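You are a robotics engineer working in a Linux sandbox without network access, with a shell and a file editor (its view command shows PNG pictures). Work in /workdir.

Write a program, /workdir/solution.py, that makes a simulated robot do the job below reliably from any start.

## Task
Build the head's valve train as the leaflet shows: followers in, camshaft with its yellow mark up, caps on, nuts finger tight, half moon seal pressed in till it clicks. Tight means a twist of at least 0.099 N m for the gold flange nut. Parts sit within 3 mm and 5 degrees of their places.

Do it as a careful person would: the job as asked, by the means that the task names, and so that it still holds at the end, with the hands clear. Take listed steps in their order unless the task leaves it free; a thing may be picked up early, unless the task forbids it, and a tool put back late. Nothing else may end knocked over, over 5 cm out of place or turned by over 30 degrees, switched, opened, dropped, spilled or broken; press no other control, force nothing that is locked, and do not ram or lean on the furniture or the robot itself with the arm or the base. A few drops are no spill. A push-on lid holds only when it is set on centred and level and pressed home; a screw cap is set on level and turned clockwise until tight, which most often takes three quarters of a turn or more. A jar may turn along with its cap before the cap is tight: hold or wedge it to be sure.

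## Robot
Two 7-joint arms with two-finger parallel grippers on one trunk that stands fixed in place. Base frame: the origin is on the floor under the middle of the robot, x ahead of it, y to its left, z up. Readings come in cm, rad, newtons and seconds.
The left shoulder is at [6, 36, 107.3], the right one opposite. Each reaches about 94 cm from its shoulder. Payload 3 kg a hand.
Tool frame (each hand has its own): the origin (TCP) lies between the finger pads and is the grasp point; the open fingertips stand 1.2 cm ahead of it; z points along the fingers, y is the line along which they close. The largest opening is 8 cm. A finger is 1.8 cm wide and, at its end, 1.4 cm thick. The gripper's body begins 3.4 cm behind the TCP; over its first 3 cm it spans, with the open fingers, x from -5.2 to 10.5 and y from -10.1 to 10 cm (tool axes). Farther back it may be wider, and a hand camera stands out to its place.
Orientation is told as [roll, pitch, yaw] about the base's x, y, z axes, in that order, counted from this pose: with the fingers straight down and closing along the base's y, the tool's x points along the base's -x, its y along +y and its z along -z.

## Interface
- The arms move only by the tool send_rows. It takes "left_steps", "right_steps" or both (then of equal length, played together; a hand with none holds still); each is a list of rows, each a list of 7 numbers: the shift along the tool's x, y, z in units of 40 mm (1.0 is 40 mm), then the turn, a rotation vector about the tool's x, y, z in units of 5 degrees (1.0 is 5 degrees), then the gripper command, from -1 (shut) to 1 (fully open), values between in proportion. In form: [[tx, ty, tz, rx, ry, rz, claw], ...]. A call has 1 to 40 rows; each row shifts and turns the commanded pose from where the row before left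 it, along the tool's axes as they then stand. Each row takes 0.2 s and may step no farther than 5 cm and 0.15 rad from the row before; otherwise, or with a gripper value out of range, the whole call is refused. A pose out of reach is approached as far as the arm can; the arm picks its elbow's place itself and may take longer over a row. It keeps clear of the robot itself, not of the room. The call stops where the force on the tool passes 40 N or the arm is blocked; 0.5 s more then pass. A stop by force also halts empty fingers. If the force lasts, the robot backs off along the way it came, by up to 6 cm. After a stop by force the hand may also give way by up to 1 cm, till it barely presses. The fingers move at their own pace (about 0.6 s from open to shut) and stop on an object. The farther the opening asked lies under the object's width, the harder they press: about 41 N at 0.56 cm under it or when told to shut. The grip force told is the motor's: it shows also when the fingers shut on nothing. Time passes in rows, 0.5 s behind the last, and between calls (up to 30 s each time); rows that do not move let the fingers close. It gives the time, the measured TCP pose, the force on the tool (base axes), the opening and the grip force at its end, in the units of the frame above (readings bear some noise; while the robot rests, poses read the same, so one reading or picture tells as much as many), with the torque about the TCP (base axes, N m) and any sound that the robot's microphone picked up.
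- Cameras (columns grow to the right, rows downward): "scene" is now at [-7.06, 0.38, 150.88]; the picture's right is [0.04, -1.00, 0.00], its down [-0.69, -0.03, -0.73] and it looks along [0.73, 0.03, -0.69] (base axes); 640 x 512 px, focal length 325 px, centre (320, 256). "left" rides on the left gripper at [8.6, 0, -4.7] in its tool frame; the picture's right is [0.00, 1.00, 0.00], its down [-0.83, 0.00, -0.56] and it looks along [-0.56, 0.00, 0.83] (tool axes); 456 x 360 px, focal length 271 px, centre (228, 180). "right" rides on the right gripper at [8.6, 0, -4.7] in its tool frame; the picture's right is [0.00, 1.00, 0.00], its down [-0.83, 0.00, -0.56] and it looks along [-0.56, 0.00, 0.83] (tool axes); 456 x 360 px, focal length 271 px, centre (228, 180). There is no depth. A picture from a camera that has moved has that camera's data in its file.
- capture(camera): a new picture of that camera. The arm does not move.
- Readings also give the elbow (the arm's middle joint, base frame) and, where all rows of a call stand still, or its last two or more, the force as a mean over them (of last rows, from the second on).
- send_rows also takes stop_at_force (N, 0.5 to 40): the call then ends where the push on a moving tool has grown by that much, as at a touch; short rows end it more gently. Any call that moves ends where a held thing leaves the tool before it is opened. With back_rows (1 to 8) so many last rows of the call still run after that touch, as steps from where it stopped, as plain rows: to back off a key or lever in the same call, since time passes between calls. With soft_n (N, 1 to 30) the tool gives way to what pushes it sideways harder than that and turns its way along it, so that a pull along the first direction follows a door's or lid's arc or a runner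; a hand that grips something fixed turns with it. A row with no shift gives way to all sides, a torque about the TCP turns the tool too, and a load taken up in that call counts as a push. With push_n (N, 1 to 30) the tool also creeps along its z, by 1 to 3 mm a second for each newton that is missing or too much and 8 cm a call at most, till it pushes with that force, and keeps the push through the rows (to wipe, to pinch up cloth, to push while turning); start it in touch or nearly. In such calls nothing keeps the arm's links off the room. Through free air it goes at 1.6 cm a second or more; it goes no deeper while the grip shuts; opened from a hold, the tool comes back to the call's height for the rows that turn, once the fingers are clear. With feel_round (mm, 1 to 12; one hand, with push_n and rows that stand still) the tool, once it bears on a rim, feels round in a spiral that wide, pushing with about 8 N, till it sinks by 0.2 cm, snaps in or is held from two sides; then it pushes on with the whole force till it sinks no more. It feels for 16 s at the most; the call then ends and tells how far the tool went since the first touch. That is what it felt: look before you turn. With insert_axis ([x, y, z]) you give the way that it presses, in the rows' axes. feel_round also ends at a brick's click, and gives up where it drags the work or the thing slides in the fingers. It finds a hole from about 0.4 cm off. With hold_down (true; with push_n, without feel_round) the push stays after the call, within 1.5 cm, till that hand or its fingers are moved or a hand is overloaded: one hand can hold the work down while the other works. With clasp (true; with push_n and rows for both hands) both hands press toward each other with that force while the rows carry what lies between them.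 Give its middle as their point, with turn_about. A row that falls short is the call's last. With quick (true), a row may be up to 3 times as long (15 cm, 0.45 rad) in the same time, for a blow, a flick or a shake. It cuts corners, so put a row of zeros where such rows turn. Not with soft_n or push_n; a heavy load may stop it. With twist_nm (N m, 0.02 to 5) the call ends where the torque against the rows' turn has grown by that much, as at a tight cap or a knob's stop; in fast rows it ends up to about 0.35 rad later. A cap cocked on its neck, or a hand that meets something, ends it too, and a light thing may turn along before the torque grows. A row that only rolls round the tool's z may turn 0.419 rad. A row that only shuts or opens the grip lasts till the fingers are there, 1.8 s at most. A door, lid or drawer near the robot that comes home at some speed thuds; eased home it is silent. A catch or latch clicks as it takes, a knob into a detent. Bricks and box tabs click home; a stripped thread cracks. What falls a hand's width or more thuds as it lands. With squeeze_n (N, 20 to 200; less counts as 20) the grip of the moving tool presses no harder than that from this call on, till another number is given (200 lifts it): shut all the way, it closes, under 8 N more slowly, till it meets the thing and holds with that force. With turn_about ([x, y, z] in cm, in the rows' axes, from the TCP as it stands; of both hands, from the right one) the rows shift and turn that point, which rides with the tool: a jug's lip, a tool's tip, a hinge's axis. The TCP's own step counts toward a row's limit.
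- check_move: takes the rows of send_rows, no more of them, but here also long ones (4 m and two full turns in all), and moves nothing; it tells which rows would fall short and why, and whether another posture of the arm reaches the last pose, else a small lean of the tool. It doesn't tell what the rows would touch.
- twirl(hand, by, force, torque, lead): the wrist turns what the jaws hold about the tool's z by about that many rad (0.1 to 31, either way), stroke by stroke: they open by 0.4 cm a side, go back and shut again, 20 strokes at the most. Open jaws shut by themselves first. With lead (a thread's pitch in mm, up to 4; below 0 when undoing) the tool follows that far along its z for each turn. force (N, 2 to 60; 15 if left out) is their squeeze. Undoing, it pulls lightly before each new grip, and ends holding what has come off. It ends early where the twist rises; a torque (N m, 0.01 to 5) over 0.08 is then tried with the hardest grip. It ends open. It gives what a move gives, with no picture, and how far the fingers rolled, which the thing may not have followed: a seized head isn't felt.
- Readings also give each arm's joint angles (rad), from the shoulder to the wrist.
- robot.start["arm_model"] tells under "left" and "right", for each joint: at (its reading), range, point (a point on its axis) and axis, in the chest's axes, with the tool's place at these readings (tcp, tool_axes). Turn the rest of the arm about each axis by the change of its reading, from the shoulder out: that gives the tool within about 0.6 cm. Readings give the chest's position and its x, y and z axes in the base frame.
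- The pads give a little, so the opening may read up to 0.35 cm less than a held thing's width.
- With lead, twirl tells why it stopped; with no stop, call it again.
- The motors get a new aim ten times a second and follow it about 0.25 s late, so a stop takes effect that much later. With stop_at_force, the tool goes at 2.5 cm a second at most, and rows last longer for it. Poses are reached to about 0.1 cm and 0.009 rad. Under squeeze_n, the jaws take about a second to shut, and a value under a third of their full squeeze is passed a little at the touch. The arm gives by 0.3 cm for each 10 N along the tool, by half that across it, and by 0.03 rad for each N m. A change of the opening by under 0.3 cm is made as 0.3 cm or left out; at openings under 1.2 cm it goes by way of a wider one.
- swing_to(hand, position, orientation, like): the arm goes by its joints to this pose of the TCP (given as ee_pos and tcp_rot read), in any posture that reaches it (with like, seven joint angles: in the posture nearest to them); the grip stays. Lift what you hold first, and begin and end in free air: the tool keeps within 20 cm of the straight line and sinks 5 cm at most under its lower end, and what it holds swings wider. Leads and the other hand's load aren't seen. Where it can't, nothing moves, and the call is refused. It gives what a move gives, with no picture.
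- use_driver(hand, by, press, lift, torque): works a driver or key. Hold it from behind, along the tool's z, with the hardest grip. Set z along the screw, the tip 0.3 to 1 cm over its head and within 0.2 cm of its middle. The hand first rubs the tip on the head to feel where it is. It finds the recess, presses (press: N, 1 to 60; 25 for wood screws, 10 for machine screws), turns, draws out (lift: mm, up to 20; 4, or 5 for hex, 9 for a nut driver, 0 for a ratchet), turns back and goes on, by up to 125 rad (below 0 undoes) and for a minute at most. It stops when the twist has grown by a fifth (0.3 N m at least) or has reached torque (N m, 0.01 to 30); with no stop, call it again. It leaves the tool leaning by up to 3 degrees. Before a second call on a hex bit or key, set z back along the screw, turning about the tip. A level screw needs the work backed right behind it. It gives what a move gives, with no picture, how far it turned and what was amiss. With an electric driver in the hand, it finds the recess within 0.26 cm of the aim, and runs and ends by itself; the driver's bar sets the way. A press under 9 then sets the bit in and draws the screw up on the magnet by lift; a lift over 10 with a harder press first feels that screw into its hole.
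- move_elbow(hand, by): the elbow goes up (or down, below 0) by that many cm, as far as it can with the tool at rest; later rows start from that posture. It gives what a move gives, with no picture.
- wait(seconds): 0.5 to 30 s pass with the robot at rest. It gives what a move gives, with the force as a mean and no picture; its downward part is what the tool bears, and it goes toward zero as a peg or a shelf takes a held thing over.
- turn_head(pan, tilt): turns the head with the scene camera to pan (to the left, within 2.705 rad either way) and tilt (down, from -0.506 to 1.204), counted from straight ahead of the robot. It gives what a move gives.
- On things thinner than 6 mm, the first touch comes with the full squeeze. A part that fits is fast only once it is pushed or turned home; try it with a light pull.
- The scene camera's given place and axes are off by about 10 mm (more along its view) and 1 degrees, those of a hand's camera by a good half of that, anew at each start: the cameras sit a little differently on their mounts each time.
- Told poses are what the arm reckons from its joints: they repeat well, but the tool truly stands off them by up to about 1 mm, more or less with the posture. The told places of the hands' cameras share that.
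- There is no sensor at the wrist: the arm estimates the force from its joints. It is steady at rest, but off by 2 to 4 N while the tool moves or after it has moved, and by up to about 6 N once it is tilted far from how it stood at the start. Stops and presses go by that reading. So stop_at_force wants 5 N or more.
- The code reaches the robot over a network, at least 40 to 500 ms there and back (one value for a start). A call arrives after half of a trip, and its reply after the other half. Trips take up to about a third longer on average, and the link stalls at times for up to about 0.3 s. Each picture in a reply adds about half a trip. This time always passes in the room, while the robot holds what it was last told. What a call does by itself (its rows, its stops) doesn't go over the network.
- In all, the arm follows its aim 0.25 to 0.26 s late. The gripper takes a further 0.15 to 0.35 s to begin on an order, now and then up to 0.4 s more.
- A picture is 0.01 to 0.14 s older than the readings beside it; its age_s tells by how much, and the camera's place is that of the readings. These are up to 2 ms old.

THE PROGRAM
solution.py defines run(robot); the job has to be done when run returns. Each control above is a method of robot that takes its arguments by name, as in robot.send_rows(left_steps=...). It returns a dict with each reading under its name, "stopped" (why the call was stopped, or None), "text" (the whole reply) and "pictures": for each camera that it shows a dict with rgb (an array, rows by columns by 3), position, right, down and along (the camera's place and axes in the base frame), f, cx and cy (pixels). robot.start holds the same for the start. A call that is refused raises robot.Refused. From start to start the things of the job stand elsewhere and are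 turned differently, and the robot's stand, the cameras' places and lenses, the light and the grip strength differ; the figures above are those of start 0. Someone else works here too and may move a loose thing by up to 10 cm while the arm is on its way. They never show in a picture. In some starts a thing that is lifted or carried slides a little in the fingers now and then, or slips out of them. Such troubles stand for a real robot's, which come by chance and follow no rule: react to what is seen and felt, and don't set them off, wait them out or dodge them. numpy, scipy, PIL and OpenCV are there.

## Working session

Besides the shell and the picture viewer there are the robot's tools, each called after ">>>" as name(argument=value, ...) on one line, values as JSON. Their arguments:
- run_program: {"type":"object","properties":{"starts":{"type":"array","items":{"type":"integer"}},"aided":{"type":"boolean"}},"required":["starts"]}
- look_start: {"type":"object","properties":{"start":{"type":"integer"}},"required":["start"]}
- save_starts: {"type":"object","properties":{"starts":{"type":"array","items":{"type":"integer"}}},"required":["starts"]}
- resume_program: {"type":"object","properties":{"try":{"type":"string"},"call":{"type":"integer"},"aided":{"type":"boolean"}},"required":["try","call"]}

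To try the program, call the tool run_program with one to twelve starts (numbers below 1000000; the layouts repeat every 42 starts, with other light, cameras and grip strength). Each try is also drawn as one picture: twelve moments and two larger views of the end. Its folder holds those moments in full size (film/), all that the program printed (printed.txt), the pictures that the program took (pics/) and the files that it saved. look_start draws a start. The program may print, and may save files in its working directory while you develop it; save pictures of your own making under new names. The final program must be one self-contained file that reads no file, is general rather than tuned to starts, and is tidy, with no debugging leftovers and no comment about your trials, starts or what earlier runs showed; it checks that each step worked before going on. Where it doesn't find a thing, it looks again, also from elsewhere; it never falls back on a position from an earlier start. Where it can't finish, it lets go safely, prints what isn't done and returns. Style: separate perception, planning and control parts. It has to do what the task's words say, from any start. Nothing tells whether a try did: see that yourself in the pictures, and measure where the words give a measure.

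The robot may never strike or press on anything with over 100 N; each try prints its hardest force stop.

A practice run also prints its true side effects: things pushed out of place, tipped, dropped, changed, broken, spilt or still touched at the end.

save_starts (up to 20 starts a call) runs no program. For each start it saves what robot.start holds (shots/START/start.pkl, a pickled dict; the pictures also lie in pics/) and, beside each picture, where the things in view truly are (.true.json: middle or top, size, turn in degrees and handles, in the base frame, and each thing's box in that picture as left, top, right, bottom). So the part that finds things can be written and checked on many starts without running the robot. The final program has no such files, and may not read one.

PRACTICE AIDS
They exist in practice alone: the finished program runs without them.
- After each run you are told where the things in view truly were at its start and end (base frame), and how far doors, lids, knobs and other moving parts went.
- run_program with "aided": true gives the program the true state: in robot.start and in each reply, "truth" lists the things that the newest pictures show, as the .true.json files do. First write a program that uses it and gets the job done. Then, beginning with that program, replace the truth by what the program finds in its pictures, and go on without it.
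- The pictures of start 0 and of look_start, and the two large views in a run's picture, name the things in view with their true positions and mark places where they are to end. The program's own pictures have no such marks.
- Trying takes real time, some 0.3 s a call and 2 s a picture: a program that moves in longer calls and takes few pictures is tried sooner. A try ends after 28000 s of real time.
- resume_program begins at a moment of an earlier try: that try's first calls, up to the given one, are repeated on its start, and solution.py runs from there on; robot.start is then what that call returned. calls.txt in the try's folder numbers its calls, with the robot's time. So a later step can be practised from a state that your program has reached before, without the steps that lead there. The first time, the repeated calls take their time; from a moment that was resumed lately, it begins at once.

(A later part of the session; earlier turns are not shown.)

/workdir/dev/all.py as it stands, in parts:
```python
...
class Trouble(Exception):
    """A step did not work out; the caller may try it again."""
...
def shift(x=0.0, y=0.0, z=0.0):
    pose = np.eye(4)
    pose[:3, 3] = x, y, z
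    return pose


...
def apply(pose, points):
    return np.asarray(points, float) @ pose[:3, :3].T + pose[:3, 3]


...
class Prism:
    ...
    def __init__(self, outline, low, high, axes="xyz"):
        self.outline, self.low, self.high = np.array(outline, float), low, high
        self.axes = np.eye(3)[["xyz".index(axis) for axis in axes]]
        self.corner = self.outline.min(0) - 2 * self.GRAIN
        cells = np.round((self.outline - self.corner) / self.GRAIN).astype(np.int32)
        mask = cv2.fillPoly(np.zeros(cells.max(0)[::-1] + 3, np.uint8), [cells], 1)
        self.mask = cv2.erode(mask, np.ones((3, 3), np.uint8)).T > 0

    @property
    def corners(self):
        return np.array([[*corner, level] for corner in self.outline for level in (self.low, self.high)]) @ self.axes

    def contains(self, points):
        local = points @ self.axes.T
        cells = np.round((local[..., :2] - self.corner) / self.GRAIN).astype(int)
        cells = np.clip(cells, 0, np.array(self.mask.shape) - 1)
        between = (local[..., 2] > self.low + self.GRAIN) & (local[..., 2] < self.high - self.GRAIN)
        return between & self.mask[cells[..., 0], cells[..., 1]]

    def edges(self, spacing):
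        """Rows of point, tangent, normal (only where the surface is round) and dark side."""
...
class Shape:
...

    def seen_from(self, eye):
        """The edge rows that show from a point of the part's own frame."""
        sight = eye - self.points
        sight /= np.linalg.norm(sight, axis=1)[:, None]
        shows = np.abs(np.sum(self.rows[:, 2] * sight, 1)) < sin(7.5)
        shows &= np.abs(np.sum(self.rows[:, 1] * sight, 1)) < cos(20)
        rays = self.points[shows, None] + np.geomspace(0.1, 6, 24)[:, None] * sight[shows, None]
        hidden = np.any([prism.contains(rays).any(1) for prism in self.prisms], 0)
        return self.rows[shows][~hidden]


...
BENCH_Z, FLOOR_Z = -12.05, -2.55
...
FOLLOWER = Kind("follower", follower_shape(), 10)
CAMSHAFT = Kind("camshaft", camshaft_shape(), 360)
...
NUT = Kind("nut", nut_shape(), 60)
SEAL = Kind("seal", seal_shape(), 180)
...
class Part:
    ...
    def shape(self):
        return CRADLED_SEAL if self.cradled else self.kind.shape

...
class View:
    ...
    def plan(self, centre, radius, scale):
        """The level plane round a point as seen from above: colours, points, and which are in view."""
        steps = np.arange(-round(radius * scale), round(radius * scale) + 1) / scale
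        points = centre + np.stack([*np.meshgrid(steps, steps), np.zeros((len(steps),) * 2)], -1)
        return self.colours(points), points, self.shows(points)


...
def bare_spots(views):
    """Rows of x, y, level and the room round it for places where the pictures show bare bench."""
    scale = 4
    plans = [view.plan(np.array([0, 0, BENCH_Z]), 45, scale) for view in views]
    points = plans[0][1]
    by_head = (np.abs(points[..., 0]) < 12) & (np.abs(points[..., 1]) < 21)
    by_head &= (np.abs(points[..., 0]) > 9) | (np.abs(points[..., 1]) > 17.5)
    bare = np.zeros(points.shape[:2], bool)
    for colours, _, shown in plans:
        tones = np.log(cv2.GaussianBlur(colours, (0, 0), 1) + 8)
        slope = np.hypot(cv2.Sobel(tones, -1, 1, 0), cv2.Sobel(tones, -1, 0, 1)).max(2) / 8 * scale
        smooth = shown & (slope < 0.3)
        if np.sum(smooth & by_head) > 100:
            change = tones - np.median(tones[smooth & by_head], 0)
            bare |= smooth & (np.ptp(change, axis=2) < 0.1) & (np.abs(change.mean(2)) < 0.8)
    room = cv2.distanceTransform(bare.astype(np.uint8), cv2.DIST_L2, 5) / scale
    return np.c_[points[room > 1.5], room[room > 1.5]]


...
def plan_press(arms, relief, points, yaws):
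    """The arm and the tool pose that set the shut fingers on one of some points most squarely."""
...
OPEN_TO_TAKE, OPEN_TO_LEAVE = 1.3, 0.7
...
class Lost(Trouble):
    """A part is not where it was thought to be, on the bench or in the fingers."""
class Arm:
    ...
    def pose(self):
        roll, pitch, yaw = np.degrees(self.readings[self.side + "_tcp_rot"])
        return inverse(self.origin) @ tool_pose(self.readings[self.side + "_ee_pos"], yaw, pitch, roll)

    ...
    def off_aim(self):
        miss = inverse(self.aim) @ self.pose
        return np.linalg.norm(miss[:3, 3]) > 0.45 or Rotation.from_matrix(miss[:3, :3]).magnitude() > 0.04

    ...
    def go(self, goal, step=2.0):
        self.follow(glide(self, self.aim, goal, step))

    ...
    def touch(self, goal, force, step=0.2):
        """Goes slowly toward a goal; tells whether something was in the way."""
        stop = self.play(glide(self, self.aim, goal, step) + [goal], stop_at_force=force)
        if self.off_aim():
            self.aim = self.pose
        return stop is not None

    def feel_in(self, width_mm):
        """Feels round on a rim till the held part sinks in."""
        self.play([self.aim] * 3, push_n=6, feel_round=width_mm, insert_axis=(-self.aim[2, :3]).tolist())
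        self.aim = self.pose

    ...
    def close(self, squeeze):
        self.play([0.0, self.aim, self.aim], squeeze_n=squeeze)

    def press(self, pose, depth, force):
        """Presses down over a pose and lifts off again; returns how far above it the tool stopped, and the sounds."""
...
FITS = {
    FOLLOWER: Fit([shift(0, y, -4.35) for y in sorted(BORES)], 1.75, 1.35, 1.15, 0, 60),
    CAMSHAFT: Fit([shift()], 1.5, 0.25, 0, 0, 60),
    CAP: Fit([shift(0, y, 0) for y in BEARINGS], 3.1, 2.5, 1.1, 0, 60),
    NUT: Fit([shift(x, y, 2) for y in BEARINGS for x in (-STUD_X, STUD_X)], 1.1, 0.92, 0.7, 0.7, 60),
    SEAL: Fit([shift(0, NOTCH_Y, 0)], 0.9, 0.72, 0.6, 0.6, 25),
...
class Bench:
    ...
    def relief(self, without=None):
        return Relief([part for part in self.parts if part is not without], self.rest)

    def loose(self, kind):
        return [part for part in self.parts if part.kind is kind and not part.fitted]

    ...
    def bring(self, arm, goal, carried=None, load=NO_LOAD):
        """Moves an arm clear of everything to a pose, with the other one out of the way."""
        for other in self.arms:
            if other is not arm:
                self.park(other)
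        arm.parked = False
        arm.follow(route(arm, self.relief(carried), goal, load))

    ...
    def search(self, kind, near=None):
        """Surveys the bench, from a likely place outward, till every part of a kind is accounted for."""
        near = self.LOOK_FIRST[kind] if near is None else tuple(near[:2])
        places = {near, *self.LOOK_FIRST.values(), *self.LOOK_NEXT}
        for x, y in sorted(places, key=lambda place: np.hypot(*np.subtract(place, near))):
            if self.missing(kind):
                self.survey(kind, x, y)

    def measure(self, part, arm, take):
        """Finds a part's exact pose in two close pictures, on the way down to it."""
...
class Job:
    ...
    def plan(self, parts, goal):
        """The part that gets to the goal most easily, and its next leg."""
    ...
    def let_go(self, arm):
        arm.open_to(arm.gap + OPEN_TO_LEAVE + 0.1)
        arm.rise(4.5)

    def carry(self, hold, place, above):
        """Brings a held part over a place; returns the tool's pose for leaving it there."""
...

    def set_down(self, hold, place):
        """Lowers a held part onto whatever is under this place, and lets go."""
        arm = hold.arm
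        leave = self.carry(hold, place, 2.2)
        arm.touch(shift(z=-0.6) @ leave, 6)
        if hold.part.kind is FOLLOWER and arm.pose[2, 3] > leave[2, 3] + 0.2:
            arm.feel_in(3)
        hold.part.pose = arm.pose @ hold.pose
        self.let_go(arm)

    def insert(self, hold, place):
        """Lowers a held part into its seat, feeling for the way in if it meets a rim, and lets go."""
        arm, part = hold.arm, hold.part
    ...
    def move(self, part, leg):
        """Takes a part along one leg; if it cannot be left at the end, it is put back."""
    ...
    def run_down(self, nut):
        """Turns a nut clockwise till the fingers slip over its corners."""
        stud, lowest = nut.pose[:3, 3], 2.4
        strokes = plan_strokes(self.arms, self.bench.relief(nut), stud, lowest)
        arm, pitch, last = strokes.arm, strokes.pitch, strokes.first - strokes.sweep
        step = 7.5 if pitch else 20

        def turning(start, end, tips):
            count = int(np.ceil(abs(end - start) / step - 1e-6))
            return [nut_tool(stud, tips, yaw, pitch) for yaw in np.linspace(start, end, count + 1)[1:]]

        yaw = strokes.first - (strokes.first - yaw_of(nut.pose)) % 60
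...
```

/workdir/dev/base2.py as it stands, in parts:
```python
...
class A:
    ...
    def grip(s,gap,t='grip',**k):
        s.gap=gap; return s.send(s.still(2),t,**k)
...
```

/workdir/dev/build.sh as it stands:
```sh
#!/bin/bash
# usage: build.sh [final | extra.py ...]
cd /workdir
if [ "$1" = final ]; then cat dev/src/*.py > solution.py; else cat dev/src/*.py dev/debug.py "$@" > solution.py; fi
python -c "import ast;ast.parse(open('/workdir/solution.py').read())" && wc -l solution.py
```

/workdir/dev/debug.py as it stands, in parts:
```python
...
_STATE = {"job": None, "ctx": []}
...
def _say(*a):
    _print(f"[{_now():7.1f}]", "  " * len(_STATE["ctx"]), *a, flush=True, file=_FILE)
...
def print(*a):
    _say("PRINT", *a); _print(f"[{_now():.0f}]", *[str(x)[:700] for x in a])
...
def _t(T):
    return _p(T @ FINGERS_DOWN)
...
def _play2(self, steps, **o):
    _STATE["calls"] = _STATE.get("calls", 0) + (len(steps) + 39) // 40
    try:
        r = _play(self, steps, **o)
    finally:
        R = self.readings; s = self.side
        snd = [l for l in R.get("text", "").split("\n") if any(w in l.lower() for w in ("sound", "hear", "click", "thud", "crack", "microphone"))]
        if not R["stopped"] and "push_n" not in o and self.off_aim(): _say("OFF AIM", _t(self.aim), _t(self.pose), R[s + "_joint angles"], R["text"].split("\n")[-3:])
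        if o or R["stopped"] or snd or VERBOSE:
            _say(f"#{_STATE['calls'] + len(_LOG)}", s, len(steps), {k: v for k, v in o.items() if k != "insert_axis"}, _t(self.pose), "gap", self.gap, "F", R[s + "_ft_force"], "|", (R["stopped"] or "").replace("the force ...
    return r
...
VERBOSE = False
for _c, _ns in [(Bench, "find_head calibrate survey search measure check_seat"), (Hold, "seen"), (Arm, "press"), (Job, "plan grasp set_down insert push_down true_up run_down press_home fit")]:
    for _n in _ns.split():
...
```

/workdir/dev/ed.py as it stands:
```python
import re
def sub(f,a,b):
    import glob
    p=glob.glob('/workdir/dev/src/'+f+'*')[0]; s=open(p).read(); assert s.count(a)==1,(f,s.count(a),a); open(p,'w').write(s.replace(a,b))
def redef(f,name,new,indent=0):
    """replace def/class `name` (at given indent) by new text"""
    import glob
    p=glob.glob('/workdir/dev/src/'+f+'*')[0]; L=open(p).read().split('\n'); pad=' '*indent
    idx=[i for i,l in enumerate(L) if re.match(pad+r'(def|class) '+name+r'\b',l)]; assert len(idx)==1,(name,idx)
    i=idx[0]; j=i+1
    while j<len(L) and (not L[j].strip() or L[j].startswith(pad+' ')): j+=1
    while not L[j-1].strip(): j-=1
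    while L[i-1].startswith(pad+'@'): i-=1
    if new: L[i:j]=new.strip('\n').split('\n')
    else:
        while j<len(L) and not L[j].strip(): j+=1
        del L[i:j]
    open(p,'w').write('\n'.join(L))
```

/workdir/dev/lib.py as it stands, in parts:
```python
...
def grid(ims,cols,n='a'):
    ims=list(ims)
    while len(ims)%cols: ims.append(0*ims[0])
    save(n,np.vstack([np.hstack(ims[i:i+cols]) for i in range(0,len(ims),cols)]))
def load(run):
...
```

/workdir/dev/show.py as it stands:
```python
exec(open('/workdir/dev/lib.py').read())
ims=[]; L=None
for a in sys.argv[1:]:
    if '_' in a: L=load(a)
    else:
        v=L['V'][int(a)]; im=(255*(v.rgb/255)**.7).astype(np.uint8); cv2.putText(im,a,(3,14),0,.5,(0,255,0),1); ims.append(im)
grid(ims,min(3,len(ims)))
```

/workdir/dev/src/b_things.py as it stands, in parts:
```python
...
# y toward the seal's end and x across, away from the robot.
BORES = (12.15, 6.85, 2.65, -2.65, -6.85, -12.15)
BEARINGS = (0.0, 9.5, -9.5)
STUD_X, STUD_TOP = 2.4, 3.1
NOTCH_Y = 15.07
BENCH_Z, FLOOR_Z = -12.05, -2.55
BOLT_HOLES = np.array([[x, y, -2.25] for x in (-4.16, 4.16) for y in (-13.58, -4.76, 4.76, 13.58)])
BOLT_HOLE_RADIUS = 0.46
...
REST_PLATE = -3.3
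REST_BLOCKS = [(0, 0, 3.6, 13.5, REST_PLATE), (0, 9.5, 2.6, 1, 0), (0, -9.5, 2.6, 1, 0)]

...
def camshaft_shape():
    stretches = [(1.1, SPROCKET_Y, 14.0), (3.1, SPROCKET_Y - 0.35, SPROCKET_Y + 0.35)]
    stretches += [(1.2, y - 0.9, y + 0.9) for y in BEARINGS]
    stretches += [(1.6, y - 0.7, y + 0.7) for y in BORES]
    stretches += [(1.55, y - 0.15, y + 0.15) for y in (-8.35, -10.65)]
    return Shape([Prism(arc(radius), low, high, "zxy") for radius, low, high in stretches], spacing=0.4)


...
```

View /workdir/start0/pics/000_scene.png

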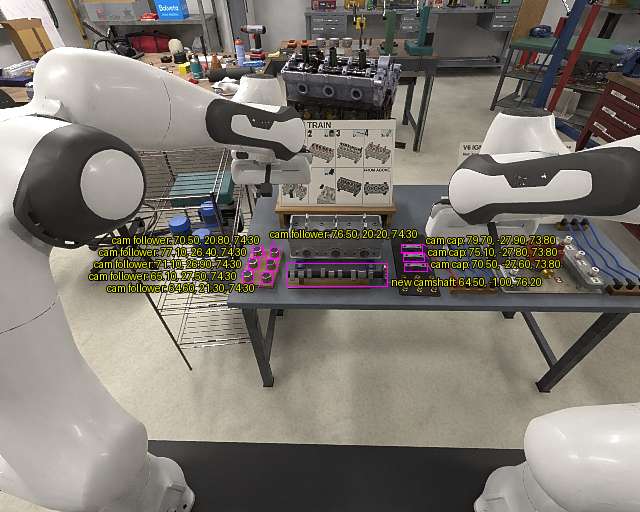

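```bash
cd /workdir; ls runs/026_start0 runs/026_start0/pics | head -30; grep -n "cap" runs/026_start0/log.txt | sed -n 1,60p | cut -c1-220; python - <<'E'
import json
d=json.load(open('/workdir/start0/pics/000_scene.true.json')) if __import__('os').path.exists('/workdir/start0/pics/000_scene.true.json') else json.load(open(__import__('glob').glob('/workdir/shots/0/pics/*scene.true.json')[0]))
for t in (d if isinstance(d,list) else d.get('things',d)): print(t)
E
```

```text
runs/026_start0:
calls.txt
film
film.png
log.pkl
log.txt
pics
printed.txt
solution.py

runs/026_start0/pics:
000_left.json
000_left.png
000_right.json
000_right.png
000_scene.json
000_scene.png
006_right.json
006_right.png
008_right.json
008_right.png
011_right.json
011_right.png
013_right.json
013_right.png
016_right.json
016_right.png
018_right.json
018_right.png
021_right.json
54:[   92.0]  > search cap
55:[   92.0]    > survey cap -4 -26
57:[  102.8]      likeness cap(-4.42 -26.76 -11.19 | 88.4 0.0 0.0) [view15] 0.72
58:[  102.8]      likeness cap(0.21 -26.91 -11.33 | 88.1 0.0 0.0) [view15] 0.66
59:[  102.8]      likeness cap(-8.95 -26.62 -11.36 | 88.5 0.0 0.0) [view15] 0.78
60:[  102.8]      likeness cap(-1.67 -29.36 -12.56 | -1.6 0.0 0.0) [view15] 0.50
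61:[  102.8]      likeness cap(-1.52 -24.29 -12.52 | -0.9 0.0 0.0) [view15] 0.55
62:[  102.8]      likeness cap(-11.28 -29.93 -11.64 | 21.1 0.0 0.0) [view15] 0.37
63:[  102.8]      likeness cap(-6.50 -29.21 -12.55 | 178.4 0.0 0.0) [view15] 0.53
64:[  102.8]      likeness cap(-6.40 -24.14 -12.38 | -1.6 0.0 0.0) [view15] 0.56
65:[  102.8]      likeness cap(-11.09 -23.21 -11.56 | 156.1 0.0 0.0) [view15] 0.36
312:[  471.4]  > fit cap (0.00 0.00 0.00 | 0.0 0.0 0.0)
313:[  471.4]    < plan [cap(-8.95 -26.62 -11.36 | 88.5 0.0 0.0), Leg[right take(-8.95 -26.62 -8.71 | 88.5 -11.0 -0.0) leave(0.00 0.00 3.75 | 0.0 -11.0 0.0) last=True w=1.6 cost=0.46]] cpu 0.1
314:[  471.4]    > measure cap(-8.95 -26.62 -11.36 | 88.5 0.0 0.0) right (-8.95 -26.62 -8.71 | -91.5 11.0 180.0)
315:[  475.7]      look 62 right (-8.95 -26.60 0.26 | 88.6 -11.0 0.1) true cap head [ -8.99 -26.63 -10.28] tool [ 2.04  0.02 10.34] yaw -2.0 tilt 0
316:[  477.5]      look 63 right (-8.95 -26.64 -5.20 | 88.6 -11.0 0.1) true cap head [ -8.99 -26.63 -10.28] tool [0.96 0.03 4.99] yaw -2.0 tilt 0
317:[  477.5]      likeness cap(-8.97 -26.56 -11.31 | 88.5 0.0 0.0) [view62, view63] 0.71
318:[  477.5]      likeness cap(-8.97 -26.57 -11.29 | 88.4 0.0 0.0) [view62, view63] 0.71
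319:[  477.5]      likeness cap(-8.89 -26.63 -11.26 | 88.4 0.6 -2.5) [view62, view63] 0.71
320:[  477.5]      likeness cap(-8.97 -26.56 -11.31 | 88.5 0.0 0.0) [view62, view63] 0.71
321:[  477.5]      likeness cap(-8.97 -26.56 -11.31 | 88.5 0.0 0.0) [view62] 0.72
322:[  477.5]      likeness cap(-8.97 -26.56 -11.31 | 88.5 0.0 0.0) [view63] 0.70
323:[  477.5]    < plan [cap(-8.97 -26.56 -11.31 | 88.5 0.0 0.0), Leg[right take(-8.97 -26.56 -8.66 | 88.5 -11.0 0.0) leave(0.00 0.00 3.75 | 0.0 -11.0 0.0) last=True w=1.6 cost=0.46]] cpu 0.0
328:[  484.4]    look 64 right (-9.00 -26.59 -8.61 | 88.6 -11.0 0.1) true cap head [ -8.99 -26.63 -10.18] tool [ 0.34 -0.01  1.53] yaw -2.0 tilt 0
331:[  492.3]      look 65 right (0.01 -0.09 6.84 | -0.3 -11.2 0.1) true cap head [ 0.   -0.13  5.22] tool [ 0.33 -0.04  1.59] yaw -91.0 tilt 0
335:[  501.4]    look 66 right (-0.10 -0.02 7.94 | 0.2 -10.9 0.1) true cap head [ 0.   -0.03  1.02] tool [ 1.21 -0.02  6.81] yaw -89.0 tilt 0
336:[  501.4]    > check_seat cap(-0.00 0.00 0.00 | 0.0 0.0 0.0) (0.00 0.00 0.00 | 0.0 0.0 0.0) view66
337:[  501.4]      likeness cap(0.08 -0.03 0.97 | -0.7 0.0 0.0) [view66] 0.22
338:[  501.4]    PRINT the cap does not show in its place
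339:[  501.4]    > search cap [-0.1  -0.02]
340:[  501.4]      > survey cap -0.095 -0.020
341:[  507.4]        look 67 right (-9.30 5.29 5.27 | 150.1 42.0 0.3) true cap head [ 0.   -0.03  1.02] tool [ 5.12 -0.07 10.33] yaw -89.0 tilt 0
342:[  507.4]      > survey cap -15 -1
344:[  511.4]      > survey cap -16 9
346:[  515.5]      > survey cap -16 -12
348:[  520.4]      > survey cap -7 23
350:[  525.2]      > survey cap -16 20
352:[  528.8]      > survey cap 3 26
354:[  533.1]      > survey cap -4 -26
356:[  538.5]        likeness cap(-4.45 -26.73 -11.29 | 88.1 0.0 0.0) [view74] 0.72
357:[  538.5]        likeness cap(0.22 -26.88 -11.49 | 88.4 0.0 0.0) [view74] 0.65
358:[  538.5]        likeness cap(-1.55 -24.34 -12.69 | -1.8 0.0 0.0) [view74] 0.55
359:[  538.5]        likeness cap(-1.73 -29.38 -12.55 | -2.1 0.0 0.0) [view74] 0.50
360:[  538.5]      > survey cap 5 -26
362:[  542.2]        likeness cap(-4.34 -26.83 -11.42 | 88.6 0.0 0.0) [view75] 0.78
363:[  542.2]        likeness cap(0.28 -26.94 -11.38 | 88.5 0.0 0.0) [view75] 0.76
364:[  542.2]        likeness cap(-1.95 -24.40 -12.35 | -1.7 0.0 0.0) [view75] 0.59
365:[  542.2]        likeness cap(-2.08 -29.42 -12.24 | -1.3 0.0 0.0) [view75] 0.54
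366:[  542.2]      > survey cap -14 -26
368:[  546.5]        likeness cap(-4.51 -26.78 -11.17 | 88.5 0.0 0.0) [view76] 0.68
369:[  546.5]        likeness cap(-1.51 -23.80 -12.01 | 12.5 0.0 0.0) [view76] 0.40
370:[  546.5]      > survey cap 4 -38
372:[  551.1]        likeness cap(-4.37 -26.75 -11.55 | 88.8 0.0 0.0) [view77] 0.72
373:[  551.1]        likeness cap(0.27 -26.91 -11.44 | 88.4 0.0 0.0) [view77] 0.72
374:[  551.1]        likeness cap(-1.97 -24.03 -12.32 | -1.5 0.0 0.0) [view77] 0.52
375:[  551.1]        likeness cap(-2.10 -29.01 -12.40 | -1.3 0.0 0.0) [view77] 0.55
376:[  551.1]      > survey cap -8 -38
378:[  554.8]        likeness cap(0.18 -26.93 -11.36 | 88.6 0.0 0.0) [view78] 0.62
379:[  554.8]        likeness cap(-4.39 -26.77 -11.42 | 88.5 0.0 0.0) [view78] 0.61
380:[  554.8]        likeness cap(-1.44 -23.95 -12.54 | -1.4 0.0 0.0) [view78] 0.44
{'name': 'cam follower', 'centre': [65.1, 27.5, 74.3], 'size': [3.0, 3.0, 2.6], 'yaw': -95.0, 'tilt': 0, 'foot_top_z': [73.0, 75.6], 'box': [243, 270, 253, 282]}
{'name': 'cam follower', 'centre': [64.6, 21.3, 74.3], 'size': [3.0, 3.0, 2.6], 'yaw': -95.0, 'tilt': 0, 'foot_top_z': [73.0, 75.6], 'box': [261, 272, 272, 283]}
{'name': 'cam follower', 'centre': [71.1, 26.9, 74.3], 'size': [3.0, 3.0, 2.6], 'yaw': -95.0, 'tilt': 0, 'foot_top_z': [73.0, 75.6], 'box': [248, 258, 258, 269]}
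{'name': 'cam follower', 'centre': [70.5, 20.8, 74.3], 'size': [3.0, 3.0, 2.6], 'yaw': -95.0, 'tilt': 0, 'foot_top_z': [73.0, 75.6], 'box': [266, 259, 276, 270]}
{'name': 'cam follower', 'centre': [77.1, 26.4, 74.3], 'size': [3.0, 3.0, 2.6], 'yaw': -95.0, 'tilt': 0, 'foot_top_z': [73.0, 75.6], 'box': [253, 246, 262, 257]}
{'name': 'cam follower', 'centre': [76.5, 20.2, 74.3], 'size': [3.0, 3.0, 2.6], 'yaw': -95.0, 'tilt': 0, 'foot_top_z': [73.0, 75.6], 'box': [270, 247, 279, 258]}
{'name': 'new camshaft', 'centre': [64.5, -1.0, 76.2], 'size': [30.8, 6.7, 6.7], 'yaw': -90.0, 'tilt': 0, 'foot_top_z': [72.8, 79.5], 'box': [287, 263, 387, 286]}
{'name': 'cam cap', 'centre': [70.5, -27.6, 73.8], 'size': [1.6, 6.8, 2.1], 'yaw': -2.0, 'tilt': 0, 'foot_top_z': [72.8, 74.9], 'box': [404, 263, 427, 271]}
{'name': 'cam cap', 'centre': [75.1, -27.8, 73.8], 'size': [1.6, 6.8, 2.1], 'yaw': -2.0, 'tilt': 0, 'foot_top_z': [72.8, 74.9], 'box': [403, 253, 424, 261]}
{'name': 'cam cap', 'centre': [79.7, -27.9, 73.8], 'size': [1.6, 6.8, 2.1], 'yaw': -2.0, 'tilt': 0, 'foot_top_z': [72.8, 74.9], 'box': [401, 244, 422, 252]}
{'name': 'gold flange nut', 'centre': [61.4, -22.9, 73.3], 'size': [1.3, 1.5, 1.1], 'yaw': -92.0, 'tilt': 0, 'foot_top_z': [72.8, 73.9]}
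{'name': 'gold flange nut', 'centre': [61.3, -27.4, 73.3], 'size': [1.3, 1.5, 1.1], 'yaw': -92.0, 'tilt': 0, 'foot_top_z': [72.8, 73.9]}
{'name': 'gold flange nut', 'centre': [61.2, -31.9, 73.3], 'size': [1.3, 1.5, 1.1], 'yaw': -92.0, 'tilt': 0, 'foot_top_z': [72.8, 73.9]}
{'name': 'gold flange nut', 'centre': [66.0, -23.0, 73.3], 'size': [1.3, 1.5, 1.1], 'yaw': -92.0, 'tilt': 0, 'foot_top_z': [72.8, 73.9]}
{'name': 'gold flange nut', 'centre': [65.9, -27.5, 73.3], 'size': [1.3, 1.5, 1.1], 'yaw': -92.0, 'tilt': 0, 'foot_top_z': [72.8, 73.9]}
{'name': 'gold flange nut', 'centre': [65.8, -32.0, 73.3], 'size': [1.3, 1.5, 1.1], 'yaw': -92.0, 'tilt': 0, 'foot_top_z': [72.8, 73.9]}
```

```bash
cd /workdir; python dev/show.py 026_start0 65 66 67; sed -n 324,336p runs/026_start0/log.txt | cut -c1-250; sed -n 1,52p runs/026_start0/log.txt | cut -c1-200 | grep -v likeness
```

```text
[  477.5]    > grasp 
[  482.8]      #233 right 5 {'stop_at_force': 9} (-9.00 -26.60 -8.63 | 88.1 -11.0 0.1) gap 2.9 F [-0.8, 0.7, 0.9] |  
[  484.4]      #234 right 3 {'squeeze_n': 60} (-9.00 -26.59 -8.61 | 88.6 -11.0 0.1) gap 1.55 F [-0.8, 0.7, 0.4] |  
[  484.4]    < grasp (0.48 0.00 2.66 | 180.0 -11.0 180.0) cpu 0.0
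[  484.4]    look 64 right (-9.00 -26.59 -8.61 | 88.6 -11.0 0.1) true cap head [ -8.99 -26.63 -10.18] tool [ 0.34 -0.01  1.53] yaw -2.0 tilt 0
[  484.4]    < seen [(0.49 0.03 2.70 | -180.0 -11.1 -180.0), 0.689] cpu 0.0
[  486.4]    > insert hold(0.48 0.00 2.66 | 180.0 -11.0 180.0) (-0.00 0.00 1.10 | 0.0 0.0 0.0)
[  492.3]      look 65 right (0.01 -0.09 6.84 | -0.3 -11.2 0.1) true cap head [ 0.   -0.13  5.22] tool [ 0.33 -0.04  1.59] yaw -91.0 tilt 0
[  492.3]      < seen [(0.50 0.03 2.71 | -180.0 -11.3 -180.0), 0.577] cpu 0.0
[  492.3]      < seen [(0.49 0.03 2.70 | -180.0 -11.2 -180.0), 0.572] cpu 0.0
[  498.5]      #240 right 19 {'stop_at_force': 6} (0.00 -0.00 3.42 | 0.2 -10.9 0.1) gap 1.55 F [2.0, -0.4, 1.3] | row 18 (right hand): TOUCH; the commanded pose now lies on the row's line, as far along as the tool got 
[  501.4]    look 66 right (-0.10 -0.02 7.94 | 0.2 -10.9 0.1) true cap head [ 0.   -0.03  1.02] tool [ 1.21 -0.02  6.81] yaw -89.0 tilt 0
[  501.4]    > check_seat cap(-0.00 0.00 0.00 | 0.0 0.0 0.0) (0.00 0.00 0.00 | 0.0 0.0 0.0) view66
[    0.0]  > find_head 
[   10.4]    look 0 right (64.28 -3.99 105.12 | -180.0 36.0 0.0) 
[   10.4]  > calibrate right
[   13.2]    look 1 right (-10.03 -4.86 12.70 | -154.6 45.1 -0.2) 
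[   13.2]    calib 1 [7] head (0.02 -0.19 -0.31 | 0.1 0.0 0.0) mount (-0.00 -0.00 -0.01 | -0.0 0.1 -0.5) misfit 0.049
[   15.9]    look 2 right (-2.01 0.35 16.25 | 170.7 14.8 -0.1) 
[   15.9]    calib 2 [7, 8] head (0.24 -0.10 -0.29 | 0.4 0.0 0.0) mount (0.06 -0.16 0.03 | -0.3 0.1 -0.3) misfit 0.040
[   18.7]    look 3 right (-4.96 1.85 14.32 | 125.6 35.0 -0.1) 
[   18.7]    calib 3 [7, 8, 7] head (0.18 0.38 -0.83 | 0.4 0.0 0.0) mount (-0.41 -0.25 0.57 | -0.2 0.1 -0.4) misfit 0.058
[   22.0]    look 4 right (-4.14 -2.03 15.55 | 75.6 15.0 -15.1) 
[   22.0]    calib 4 [7, 8, 7, 7] head (0.16 0.35 -0.85 | 0.3 0.0 0.0) mount (-0.39 -0.23 0.60 | -0.2 0.1 -0.4) misfit 0.065
[   24.9]    look 5 right (-3.29 -6.18 15.63 | 25.4 5.3 -15.1) 
[   24.9]    calib 5 [7, 8, 7, 7, 6] head (0.14 0.34 -0.85 | 0.5 0.0 0.0) mount (-0.36 -0.21 0.61 | -0.4 0.1 -0.3) misfit 0.063
[   28.6]    look 6 right (-0.25 -5.17 15.56 | -24.2 15.2 15.1) 
[   28.6]    calib 6 [7, 8, 7, 7, 6, 7] head (0.14 0.36 -0.80 | 0.4 0.0 0.0) mount (-0.38 -0.17 0.57 | -0.3 0.1 -0.3) misfit 0.071
[   33.6]    #17 right 3 {'squeeze_n': 20} (-0.25 -5.16 15.58 | -24.1 15.1 15.1) gap 0.0 F [0.3, 0.4, -1.6] |  
[   36.7]    > press (-5.62 -12.68 0.40 | -179.6 0.0 -180.0) [0.900, -0.900] 6
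[   41.3]      #20 right 20 {'stop_at_force': 6} (-5.59 -12.67 0.49 | 0.3 0.0 0.0) gap 0.0 F [0.8, -0.7, -0.2] | row 13 (right hand): TOUCH; the commanded pose now lies on the row's line, as far along
[   42.6]    < press [0.094, time: 41.3 left_ee_p] cpu 0.0
[   42.6]    calib 6 [7, 8, 7, 7, 6, 7] head (0.13 0.35 -0.71 | 0.3 0.0 0.0) mount (-0.38 -0.15 0.48 | -0.2 0.1 -0.3) misfit 0.073
[   42.6]  > calibrate left
[   52.8]    look 7 left (-9.94 4.95 12.71 | 153.4 45.1 -0.1) 
[   52.8]    calib 1 [8] head (0.27 1.11 0.25 | 0.4 0.0 0.0) mount (0.02 -0.00 0.01 | 0.1 -0.3 -0.1) misfit 0.057
[   55.5]    look 8 left (-2.03 -0.28 16.11 | -171.5 15.0 0.1) 
[   55.5]    calib 2 [8, 8] head (0.23 1.26 0.15 | 0.5 0.0 0.0) mount (-0.07 0.16 0.09 | -0.0 -0.4 -0.0) misfit 0.080
[   58.3]    look 9 left (-4.98 -1.73 14.37 | -126.9 34.8 -0.1) 
[   58.3]    calib 3 [8, 8, 7] head (0.10 0.34 -0.88 | 0.5 0.0 0.0) mount (0.81 0.04 1.14 | -0.1 -0.3 -0.1) misfit 0.085
[   61.6]    look 10 left (-4.23 2.01 15.52 | -76.7 15.1 14.9) 
[   61.6]    calib 4 [8, 8, 7, 6] head (0.12 0.32 -0.85 | 0.4 0.0 0.0) mount (0.82 0.04 1.12 | 0.0 -0.3 -0.0) misfit 0.085
[   64.5]    look 11 left (-3.29 6.23 15.70 | -26.8 5.1 15.0) 
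[   64.5]    calib 5 [8, 8, 7, 6, 6] head (0.11 0.34 -0.80 | 0.4 0.0 0.0) mount (0.80 0.06 1.08 | 0.0 -0.3 0.0) misfit 0.075
[   68.3]    look 12 left (-0.18 10.20 15.57 | 23.1 15.0 -15.1) 
[   68.3]    calib 6 [8, 8, 7, 6, 6, 6] head (0.11 0.34 -0.79 | 0.4 0.0 0.0) mount (0.81 0.04 1.07 | 0.1 -0.3 -0.0) misfit 0.077
[   73.3]    #35 left 3 {'squeeze_n': 20} (-0.18 10.20 15.58 | 23.1 15.0 -15.1) gap 0.0 F [-0.6, 0.6, -1.1] |  
[   76.4]    > press (-5.77 5.05 0.41 | -179.6 0.0 -180.0) [0.900, -0.900] 6
[   81.0]      #38 left 20 {'stop_at_force': 6} (-5.79 5.03 0.48 | 0.5 0.1 0.0) gap 0.0 F [-1.3, 1.3, 0.2] | row 13 (left hand): TOUCH; the commanded pose now lies on the row's line, as far along as t
[   82.2]    < press [0.078, time: 81.0 left_ee_p] cpu 0.0
[   82.2]    calib 6 [8, 8, 7, 6, 6, 6] head (0.10 0.34 -0.72 | 0.4 0.0 0.0) mount (0.81 0.05 1.00 | 0.0 -0.3 -0.0) misfit 0.081
[   82.2]  > search follower
[   82.2]    > survey follower -7 23
[   87.6]      look 13 left (-7.00 12.37 5.28 | -90.1 41.9 0.0) 
[   87.6]  > search camshaft
[   87.6]    > survey camshaft -15 -1
[   92.0]      look 14 left (-20.27 -10.14 5.75 | -120.0 42.1 0.0) 
```

View /workdir/view/a.png

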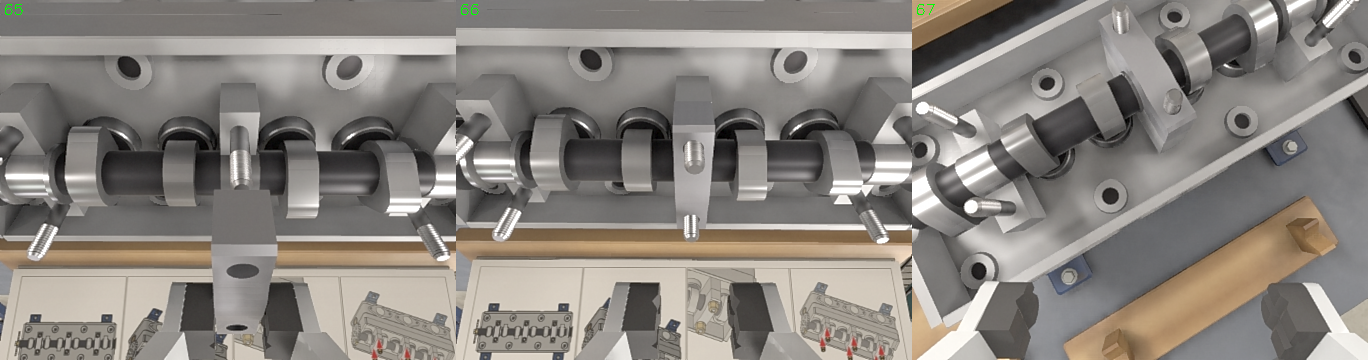

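```bash
cd /workdir; for r in 026_start0 026_start14 026_start16 026_start5; do echo == $r; grep -n "OFF AIM\|PRINT" runs/$r/log.txt | cut -c1-330 | head -14; done
```

```text
== 026_start0
338:[  501.4]    PRINT the cap does not show in its place
408:[  585.1]    PRINT the cap has not gone down into its seat
443:[  678.1]      OFF AIM (0.24 -26.83 -6.44 | 88.4 -11.0 -0.0) (0.27 -26.82 -6.93 | 88.3 -11.1 0.3) [-0.168, 1.044, 0.337, 1.3, -0.129, 0.827, -1.447] ['chest position: [0.01, 0.01, 107.31]', 'chest axes: [[1.0, 0.0, 0.0], [0.0, 1.0, 0.0], [0.0, 0.0, 1.0]]', 'head pan, tilt: [0.04, 0.757]']
448:[  687.0]    PRINT the cap does not go in
487:[  781.3]    PRINT the cap does not go in
513:[  811.1]    PRINT the cap has not gone down into its seat
539:[  834.0]    PRINT the cap has not gone down into its seat
565:[  857.0]    PRINT the cap has not gone down into its seat
591:[  880.3]    PRINT the cap has not gone down into its seat
592:[  880.3]  PRINT stopped: gave up on a cap
593:[  885.1]  PRINT not done: 3 x cap
594:[  885.1]  PRINT not done: 6 x nut
595:[  885.1]  PRINT not done: 1 x seal
== 026_start14
136:[  210.1]    PRINT the follower is not where it was
328:[  529.4]    PRINT no way to bring a follower to its place
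329:[  529.4]  PRINT stopped: no way to bring a follower to its place
330:[  538.5]  PRINT not done: 2 x follower
331:[  538.5]  PRINT not done: 1 x camshaft
332:[  538.5]  PRINT not done: 3 x cap
333:[  538.5]  PRINT not done: 6 x nut
334:[  538.5]  PRINT not done: 1 x seal
== 026_start16
290:[  403.2]    PRINT the cap does not show in its place
372:[  482.4]    PRINT the cap has not gone down into its seat
398:[  503.7]    PRINT the cap has not gone down into its seat
424:[  524.8]    PRINT the cap has not gone down into its seat
450:[  546.1]    PRINT the cap has not gone down into its seat
476:[  567.5]    PRINT the cap has not gone down into its seat
502:[  589.2]    PRINT the cap has not gone down into its seat
528:[  610.6]    PRINT the cap has not gone down into its seat
529:[  610.6]  PRINT stopped: gave up on a cap
530:[  613.2]  PRINT not done: 3 x cap
531:[  613.2]  PRINT not done: 6 x nut
532:[  613.2]  PRINT not done: 1 x seal
== 026_start5
96:[  132.2]    PRINT the part left the fingers
355:[  473.6]    PRINT the cap does not show in its place
429:[  557.8]    PRINT the cap has not gone down into its seat
468:[  658.4]    PRINT the cap does not go in
490:[  678.7]      OFF AIM (-0.07 0.00 6.35 | -180.0 11.0 0.0) (-0.16 0.07 6.85 | -179.7 10.9 -0.1) [-2.213, -1.192, 2.21, 0.988, 0.852, 1.121, -2.974] ['chest position: [-0.0, 0.01, 107.3]', 'chest axes: [[1.0, 0.0, 0.0002], [0.0, 1.0, 0.0], [-0.0002, 0.0, 1.0]]', 'head pan, tilt: [-0.075, 0.759]']
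491:[  680.0]      OFF AIM (-0.07 0.00 6.35 | -180.0 11.0 0.0) (-0.08 0.09 6.82 | 179.9 11.5 0.0) [-2.208, -1.194, 2.206, 0.993, 0.852, 1.11, -2.967] ['chest position: [-0.02, 0.01, 107.3]', 'chest axes: [[1.0, 0.0, 0.0004], [0.0, 1.0, 0.0], [-0.0004, 0.0, 1.0]]', 'head pan, tilt: [-0.075, 0.759]']
492:[  681.3]      OFF AIM (-0.07 0.00 6.35 | -180.0 11.0 0.0) (-0.07 0.08 6.82 | 180.0 11.5 -0.2) [-2.21, -1.194, 2.208, 0.993, 0.853, 1.11, -2.969] ['chest position: [-0.07, 0.0, 107.3]', 'chest axes: [[1.0, 0.0, 0.0006], [0.0, 1.0, 0.0], [-0.0006, 0.0, 1.0]]', 'head pan, tilt: [-0.075, 0.759]']
494:[  687.2]      OFF AIM (1.57 -26.84 -6.41 | 86.2 11.1 0.1) (1.35 -27.09 -7.80 | 86.2 11.4 0.8) [-2.438, -1.445, 2.075, 1.054, 0.979, 1.194, -1.674] ['chest position: [0.01, 0.0, 107.31]', 'chest axes: [[1.0, 0.0, 0.0], [0.0, 1.0, 0.0], [0.0, 0.0, 1.0]]', 'head pan, tilt: [-0.075, 0.759]']
499:[  696.6]    PRINT the right arm falls short
525:[  726.8]    PRINT the cap has not gone down into its seat
551:[  750.7]    PRINT the cap has not gone down into its seat
577:[  774.2]    PRINT the cap has not gone down into its seat
603:[  797.5]    PRINT the cap has not gone down into its seat
604:[  797.5]  PRINT stopped: gave up on a cap
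```

```bash
cd /workdir; cat > /tmp/p1.py <<'E'
exec(open('/workdir/dev/ed.py').read())
sub('b_','BORES = (12.15, 6.85, 2.65, -2.65, -6.85, -12.15)','BORES = (-12.3, -6.9, -2.7, 2.7, 6.9, 12.3)') if False else None
import glob
f='a_' if 'BORES = (12.15' in open(glob.glob('/workdir/dev/src/a_*')[0]).read() else 'b_'
sub(f,'BORES = (12.15, 6.85, 2.65, -2.65, -6.85, -12.15)','BORES = (-12.3, -6.9, -2.7, 2.7, 6.9, 12.3)')
sub(f,'BEARINGS = (0.0, 9.5, -9.5)','BEARINGS = (0.0, 9.6, -9.6)')
sub(f,'NOTCH_Y = 15.07','NOTCH_Y = 15.2')
sub(f,'(-4.16, 4.16) for y in (-13.58, -4.76, 4.76, 13.58)','(-4.2, 4.2) for y in (-13.7, -4.8, 4.8, 13.7)')
sub(f,'(0, 9.5, 2.6, 1, 0), (0, -9.5, 2.6, 1, 0)','(0, 9.6, 2.6, 1, 0), (0, -9.6, 2.6, 1, 0)')
sub(f,'for y in (-8.35, -10.65)','for y in (-8.45, -10.75)')
sub('g_','sorted(BORES)','BORES')
E
python /tmp/p1.py; grep -n "^# ====\|^# [A-Z][a-z]*:" dev/src/*.py | head -30; head -3 dev/src/b_things.py; python - <<'E'
import pickle,glob,json
for s in (0,):
    for f in glob.glob(f'/workdir/shots/{s}/pics/*.true.json'):
        print(f,set(t['name'] for t in json.load(open(f))))
E
sed -n 1,40p runs/026_start0/printed.txt | cut -c1-400
```

```text
dev/src/a_geometry.py:23:# ============================================================================
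dev/src/a_geometry.py:24:# Geometry: poses, and the shapes of the head, the parts and the hand
dev/src/a_geometry.py:25:# ============================================================================
dev/src/c_perception.py:3:# ============================================================================
dev/src/c_perception.py:4:# Perception: the hand cameras, the head's place and the parts' poses
dev/src/c_perception.py:5:# ============================================================================
dev/src/e_planning.py:3:# ============================================================================
dev/src/e_planning.py:4:# Planning: which arm takes a part, with which grip, and along which way
dev/src/e_planning.py:5:# ============================================================================
dev/src/f_control.py:3:# ============================================================================
dev/src/f_control.py:4:# Control: an arm, commanded in the head's frame
dev/src/f_control.py:5:# ============================================================================
dev/src/g_job.py:3:# ============================================================================
dev/src/g_job.py:5:# ============================================================================


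# The head's frame lies on the camshaft's axis at the middle bearing, with z up,
[501] the cap does not show in its place
[585] the cap has not gone down into its seat
[687] the cap does not go in
[781] the cap does not go in
[811] the cap has not gone down into its seat
[834] the cap has not gone down into its seat
[857] the cap has not gone down into its seat
[880] the cap has not gone down into its seat
[880] stopped: gave up on a cap
[885] not done: 3 x cap
[885] not done: 6 x nut
[885] not done: 1 x sealTraceback (most recent call last):
  File "<stdin>", line 4, in <module>
  File "<stdin>", line 4, in <genexpr>
TypeError: string indices must be integers, not 'str'
```

```bash
cd /workdir; cat > /tmp/p2.py <<'E'
exec(open('/workdir/dev/ed.py').read())
sub('d_','''    room = cv2.distanceTransform(bare.astype(np.uint8), cv2.DIST_L2, 5) / scale
''','''    _, patches = cv2.connectedComponents(cv2.erode(bare.astype(np.uint8), np.ones((3, 3), np.uint8)))
    bare = np.isin(patches, patches[by_head & (patches > 0)])
    room = cv2.distanceTransform(bare.astype(np.uint8), cv2.DIST_L2, 5) / scale
''')
sub('d_','for places where the pictures show bare bench."""','for the bare bench that the pictures show round the head."""')
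E
python /tmp/p2.py; cat > /tmp/t.py <<'E'
exec(open('/workdir/dev/lib.py').read())
ims=[]
for r in ('026_start14','026_start0','026_start16','026_start5'):
    L=load(r); idx=[i for i,v in enumerate(L['views']) if v['ctx'][-1:]==['survey']][:4]
    V=[L['V'][i] for i in idx]
    s=bare_spots(V)
    im=np.zeros((361,361,3))
    for v in V:
        c,p,sh=v.plan(np.array([0,0,BENCH_Z]),45,4); im[sh]=c[sh]
    im=255*(im/255)**.7
    k=np.round((s[:,:2]+45)*4).astype(int); im[k[:,1],k[:,0]]=im[k[:,1],k[:,0]]*.5+[0,120,0]
    ims.append(im); print(r,idx,len(s),s[:,:2].min(0),s[:,:2].max(0))
grid(ims,4)
E
python /tmp/t.py
```

```text
026_start14 [13, 14, 15, 16] 5077 [-21.25 -38.  ] [19.75 31.75]
026_start0 [13, 14, 15, 16] 5327 [-21.5 -36. ] [14.75 32.  ]
026_start16 [15, 16, 17, 18] 3321 [-21.75 -36.25] [17.75 31.75]
026_start5 [13, 14, 15, 16] 5206 [-21.25 -36.75] [15.25 31.75]
```

View /workdir/view/a.png

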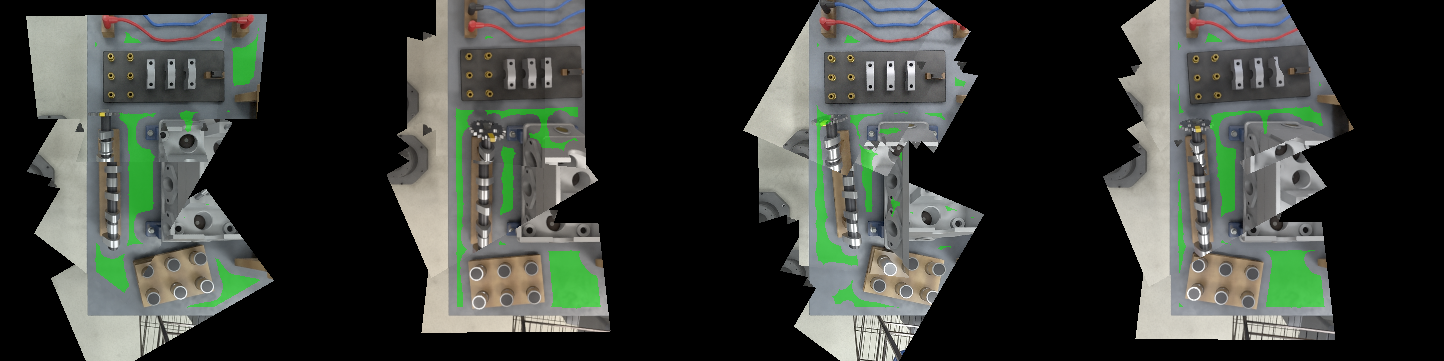

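```bash
cd /workdir; cat > /tmp/p3.py <<'E'
exec(open('/workdir/dev/ed.py').read())
redef('g_','check_seat','',4)
redef('g_','set_down','''
    def set_down(self, hold, place):
        """Lowers a held part onto whatever is under this place, and lets go."""
        arm = hold.arm
        leave = self.carry(hold, place, 2.2)
        if not arm.touch(shift(z=-0.9) @ leave, 6):
            raise Trouble(f"nothing bears the {hold.part.kind.name} there")
        if hold.part.kind is FOLLOWER and arm.pose[2, 3] > leave[2, 3] + 0.2:
            arm.feel_in(3)
        hold.part.pose = arm.pose @ hold.pose
        self.let_go(arm)
''',4)
redef('g_','deliver','''
    def feel_seat(self, part):
        """Presses lightly on a part that was let go, and feels whether it has gone down into its seat."""
        top = apply(part.pose, [0, 0, part.shape.height])
        arm, flush = plan_press(self.arms, self.bench.relief(part), [top], range(0, 360, 30))
        above = FITS[part.kind].inside + 0.5
        arm.close(20)
        self.bench.bring(arm, shift(z=above + 0.5) @ flush)
        height, _ = arm.press(flush, (above, -0.7), 7)
        if height < -0.4:
            raise Lost(f"the {part.kind.name} is not in its seat")
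        if height > 0.25:
            part.pose = shift(z=height) @ part.pose
            raise Trouble(f"the {part.kind.name} has not gone down into its seat")
''',4)
redef('g_','fit','''
    def candidates(self, kind, seat):
        """The loose parts that may go into a seat next: one that is already at it, or else any."""
        if not self.bench.loose(kind):
            self.bench.mistaken.clear()
            self.bench.search(kind)
        parts = self.bench.loose(kind)
        if not parts:
            raise Trouble(f"no {kind.name} is to be seen")
        return [part for part in parts if np.linalg.norm(part.pose[:2, 3] - seat[:2, 3]) < 2] or parts

    def fit(self, kind, seat):
        """Gets some part of a kind into a seat for good, whatever happens to it on the way."""
        bench, goal = self.bench, shift(z=FITS[kind].let_go) @ seat
        settle = {CAMSHAFT: self.true_up, NUT: self.run_down, SEAL: self.press_home}.get(kind, self.feel_seat)
        for _ in range(self.TRIES):
            part, leg = self.plan(self.candidates(kind, seat), goal)
            try:
                leg.arm.opening = min(8.0, leg.grip.width + OPEN_TO_TAKE + 1.5)
                bench.measure(part, leg.arm, leg.take)
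                part, leg = self.plan([part], goal)
                self.move(part, leg)
                if leg.last:
                    settle(part)
                    part.fitted = True
                    return
            except Lost as trouble:
                print(trouble)
                bench.parts.remove(part)
                bench.search(kind, leg.arm.pose[:2, 3])
            except Trouble as trouble:
                print(trouble)
        raise Trouble(f"gave up on a {kind.name}")
''',4)
sub('a_','''    def seen_from(self, eye):''','''    @property
    def height(self):
        return max(prism.corners[:, 2].max() for prism in self.prisms)

    def seen_from(self, eye):''')
sub('g_','''        stud, lowest = nut.pose[:3, 3], 2.4
''','''        stud, lowest = nut.pose[:3, 3], 2.4
''')
E
python /tmp/p3.py; sed -i 's/search measure check_seat/search measure/; s/set_down insert push_down/set_down insert feel_seat/' dev/debug.py
python - <<'E'
s=open('/workdir/dev/debug.py').read()
s=s.replace('''        if not R["stopped"] and "push_n" not in o and self.off_aim()''','''        q = R[s + "_joint angles"]; odd = abs(q[0]) > 1.7 or abs(q[2]) > 1.7
        if odd != _STATE.get("odd" + s, False): _STATE["odd" + s] = odd; _say("POSTURE", s, "odd" if odd else "fine", q, _t(self.pose))
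        if not R["stopped"] and "push_n" not in o and self.off_aim()''')
s=s.replace(''', R[s + "_joint angles"], R["text"].split("\\n")[-3:])''',''', R[s + "_joint angles"], R[s + "_ft_force"])''')
s=s.replace('''if o or R["stopped"] or snd or VERBOSE:''','''if o or R["stopped"] or snd or VERBOSE or _STATE["ctx"][-1:] == ["run_down"]:''')
s=s.replace('''"F", R[s + "_ft_force"], "|",''','''"F", R[s + "_ft_force"], *(["T", R[s + "_ft_torque"]] if _STATE["ctx"][-1:] == ["run_down"] else []), "|",''')
open('/workdir/dev/debug.py','w').write(s)
E
dev/build.sh
```

```text
1697 solution.py
```

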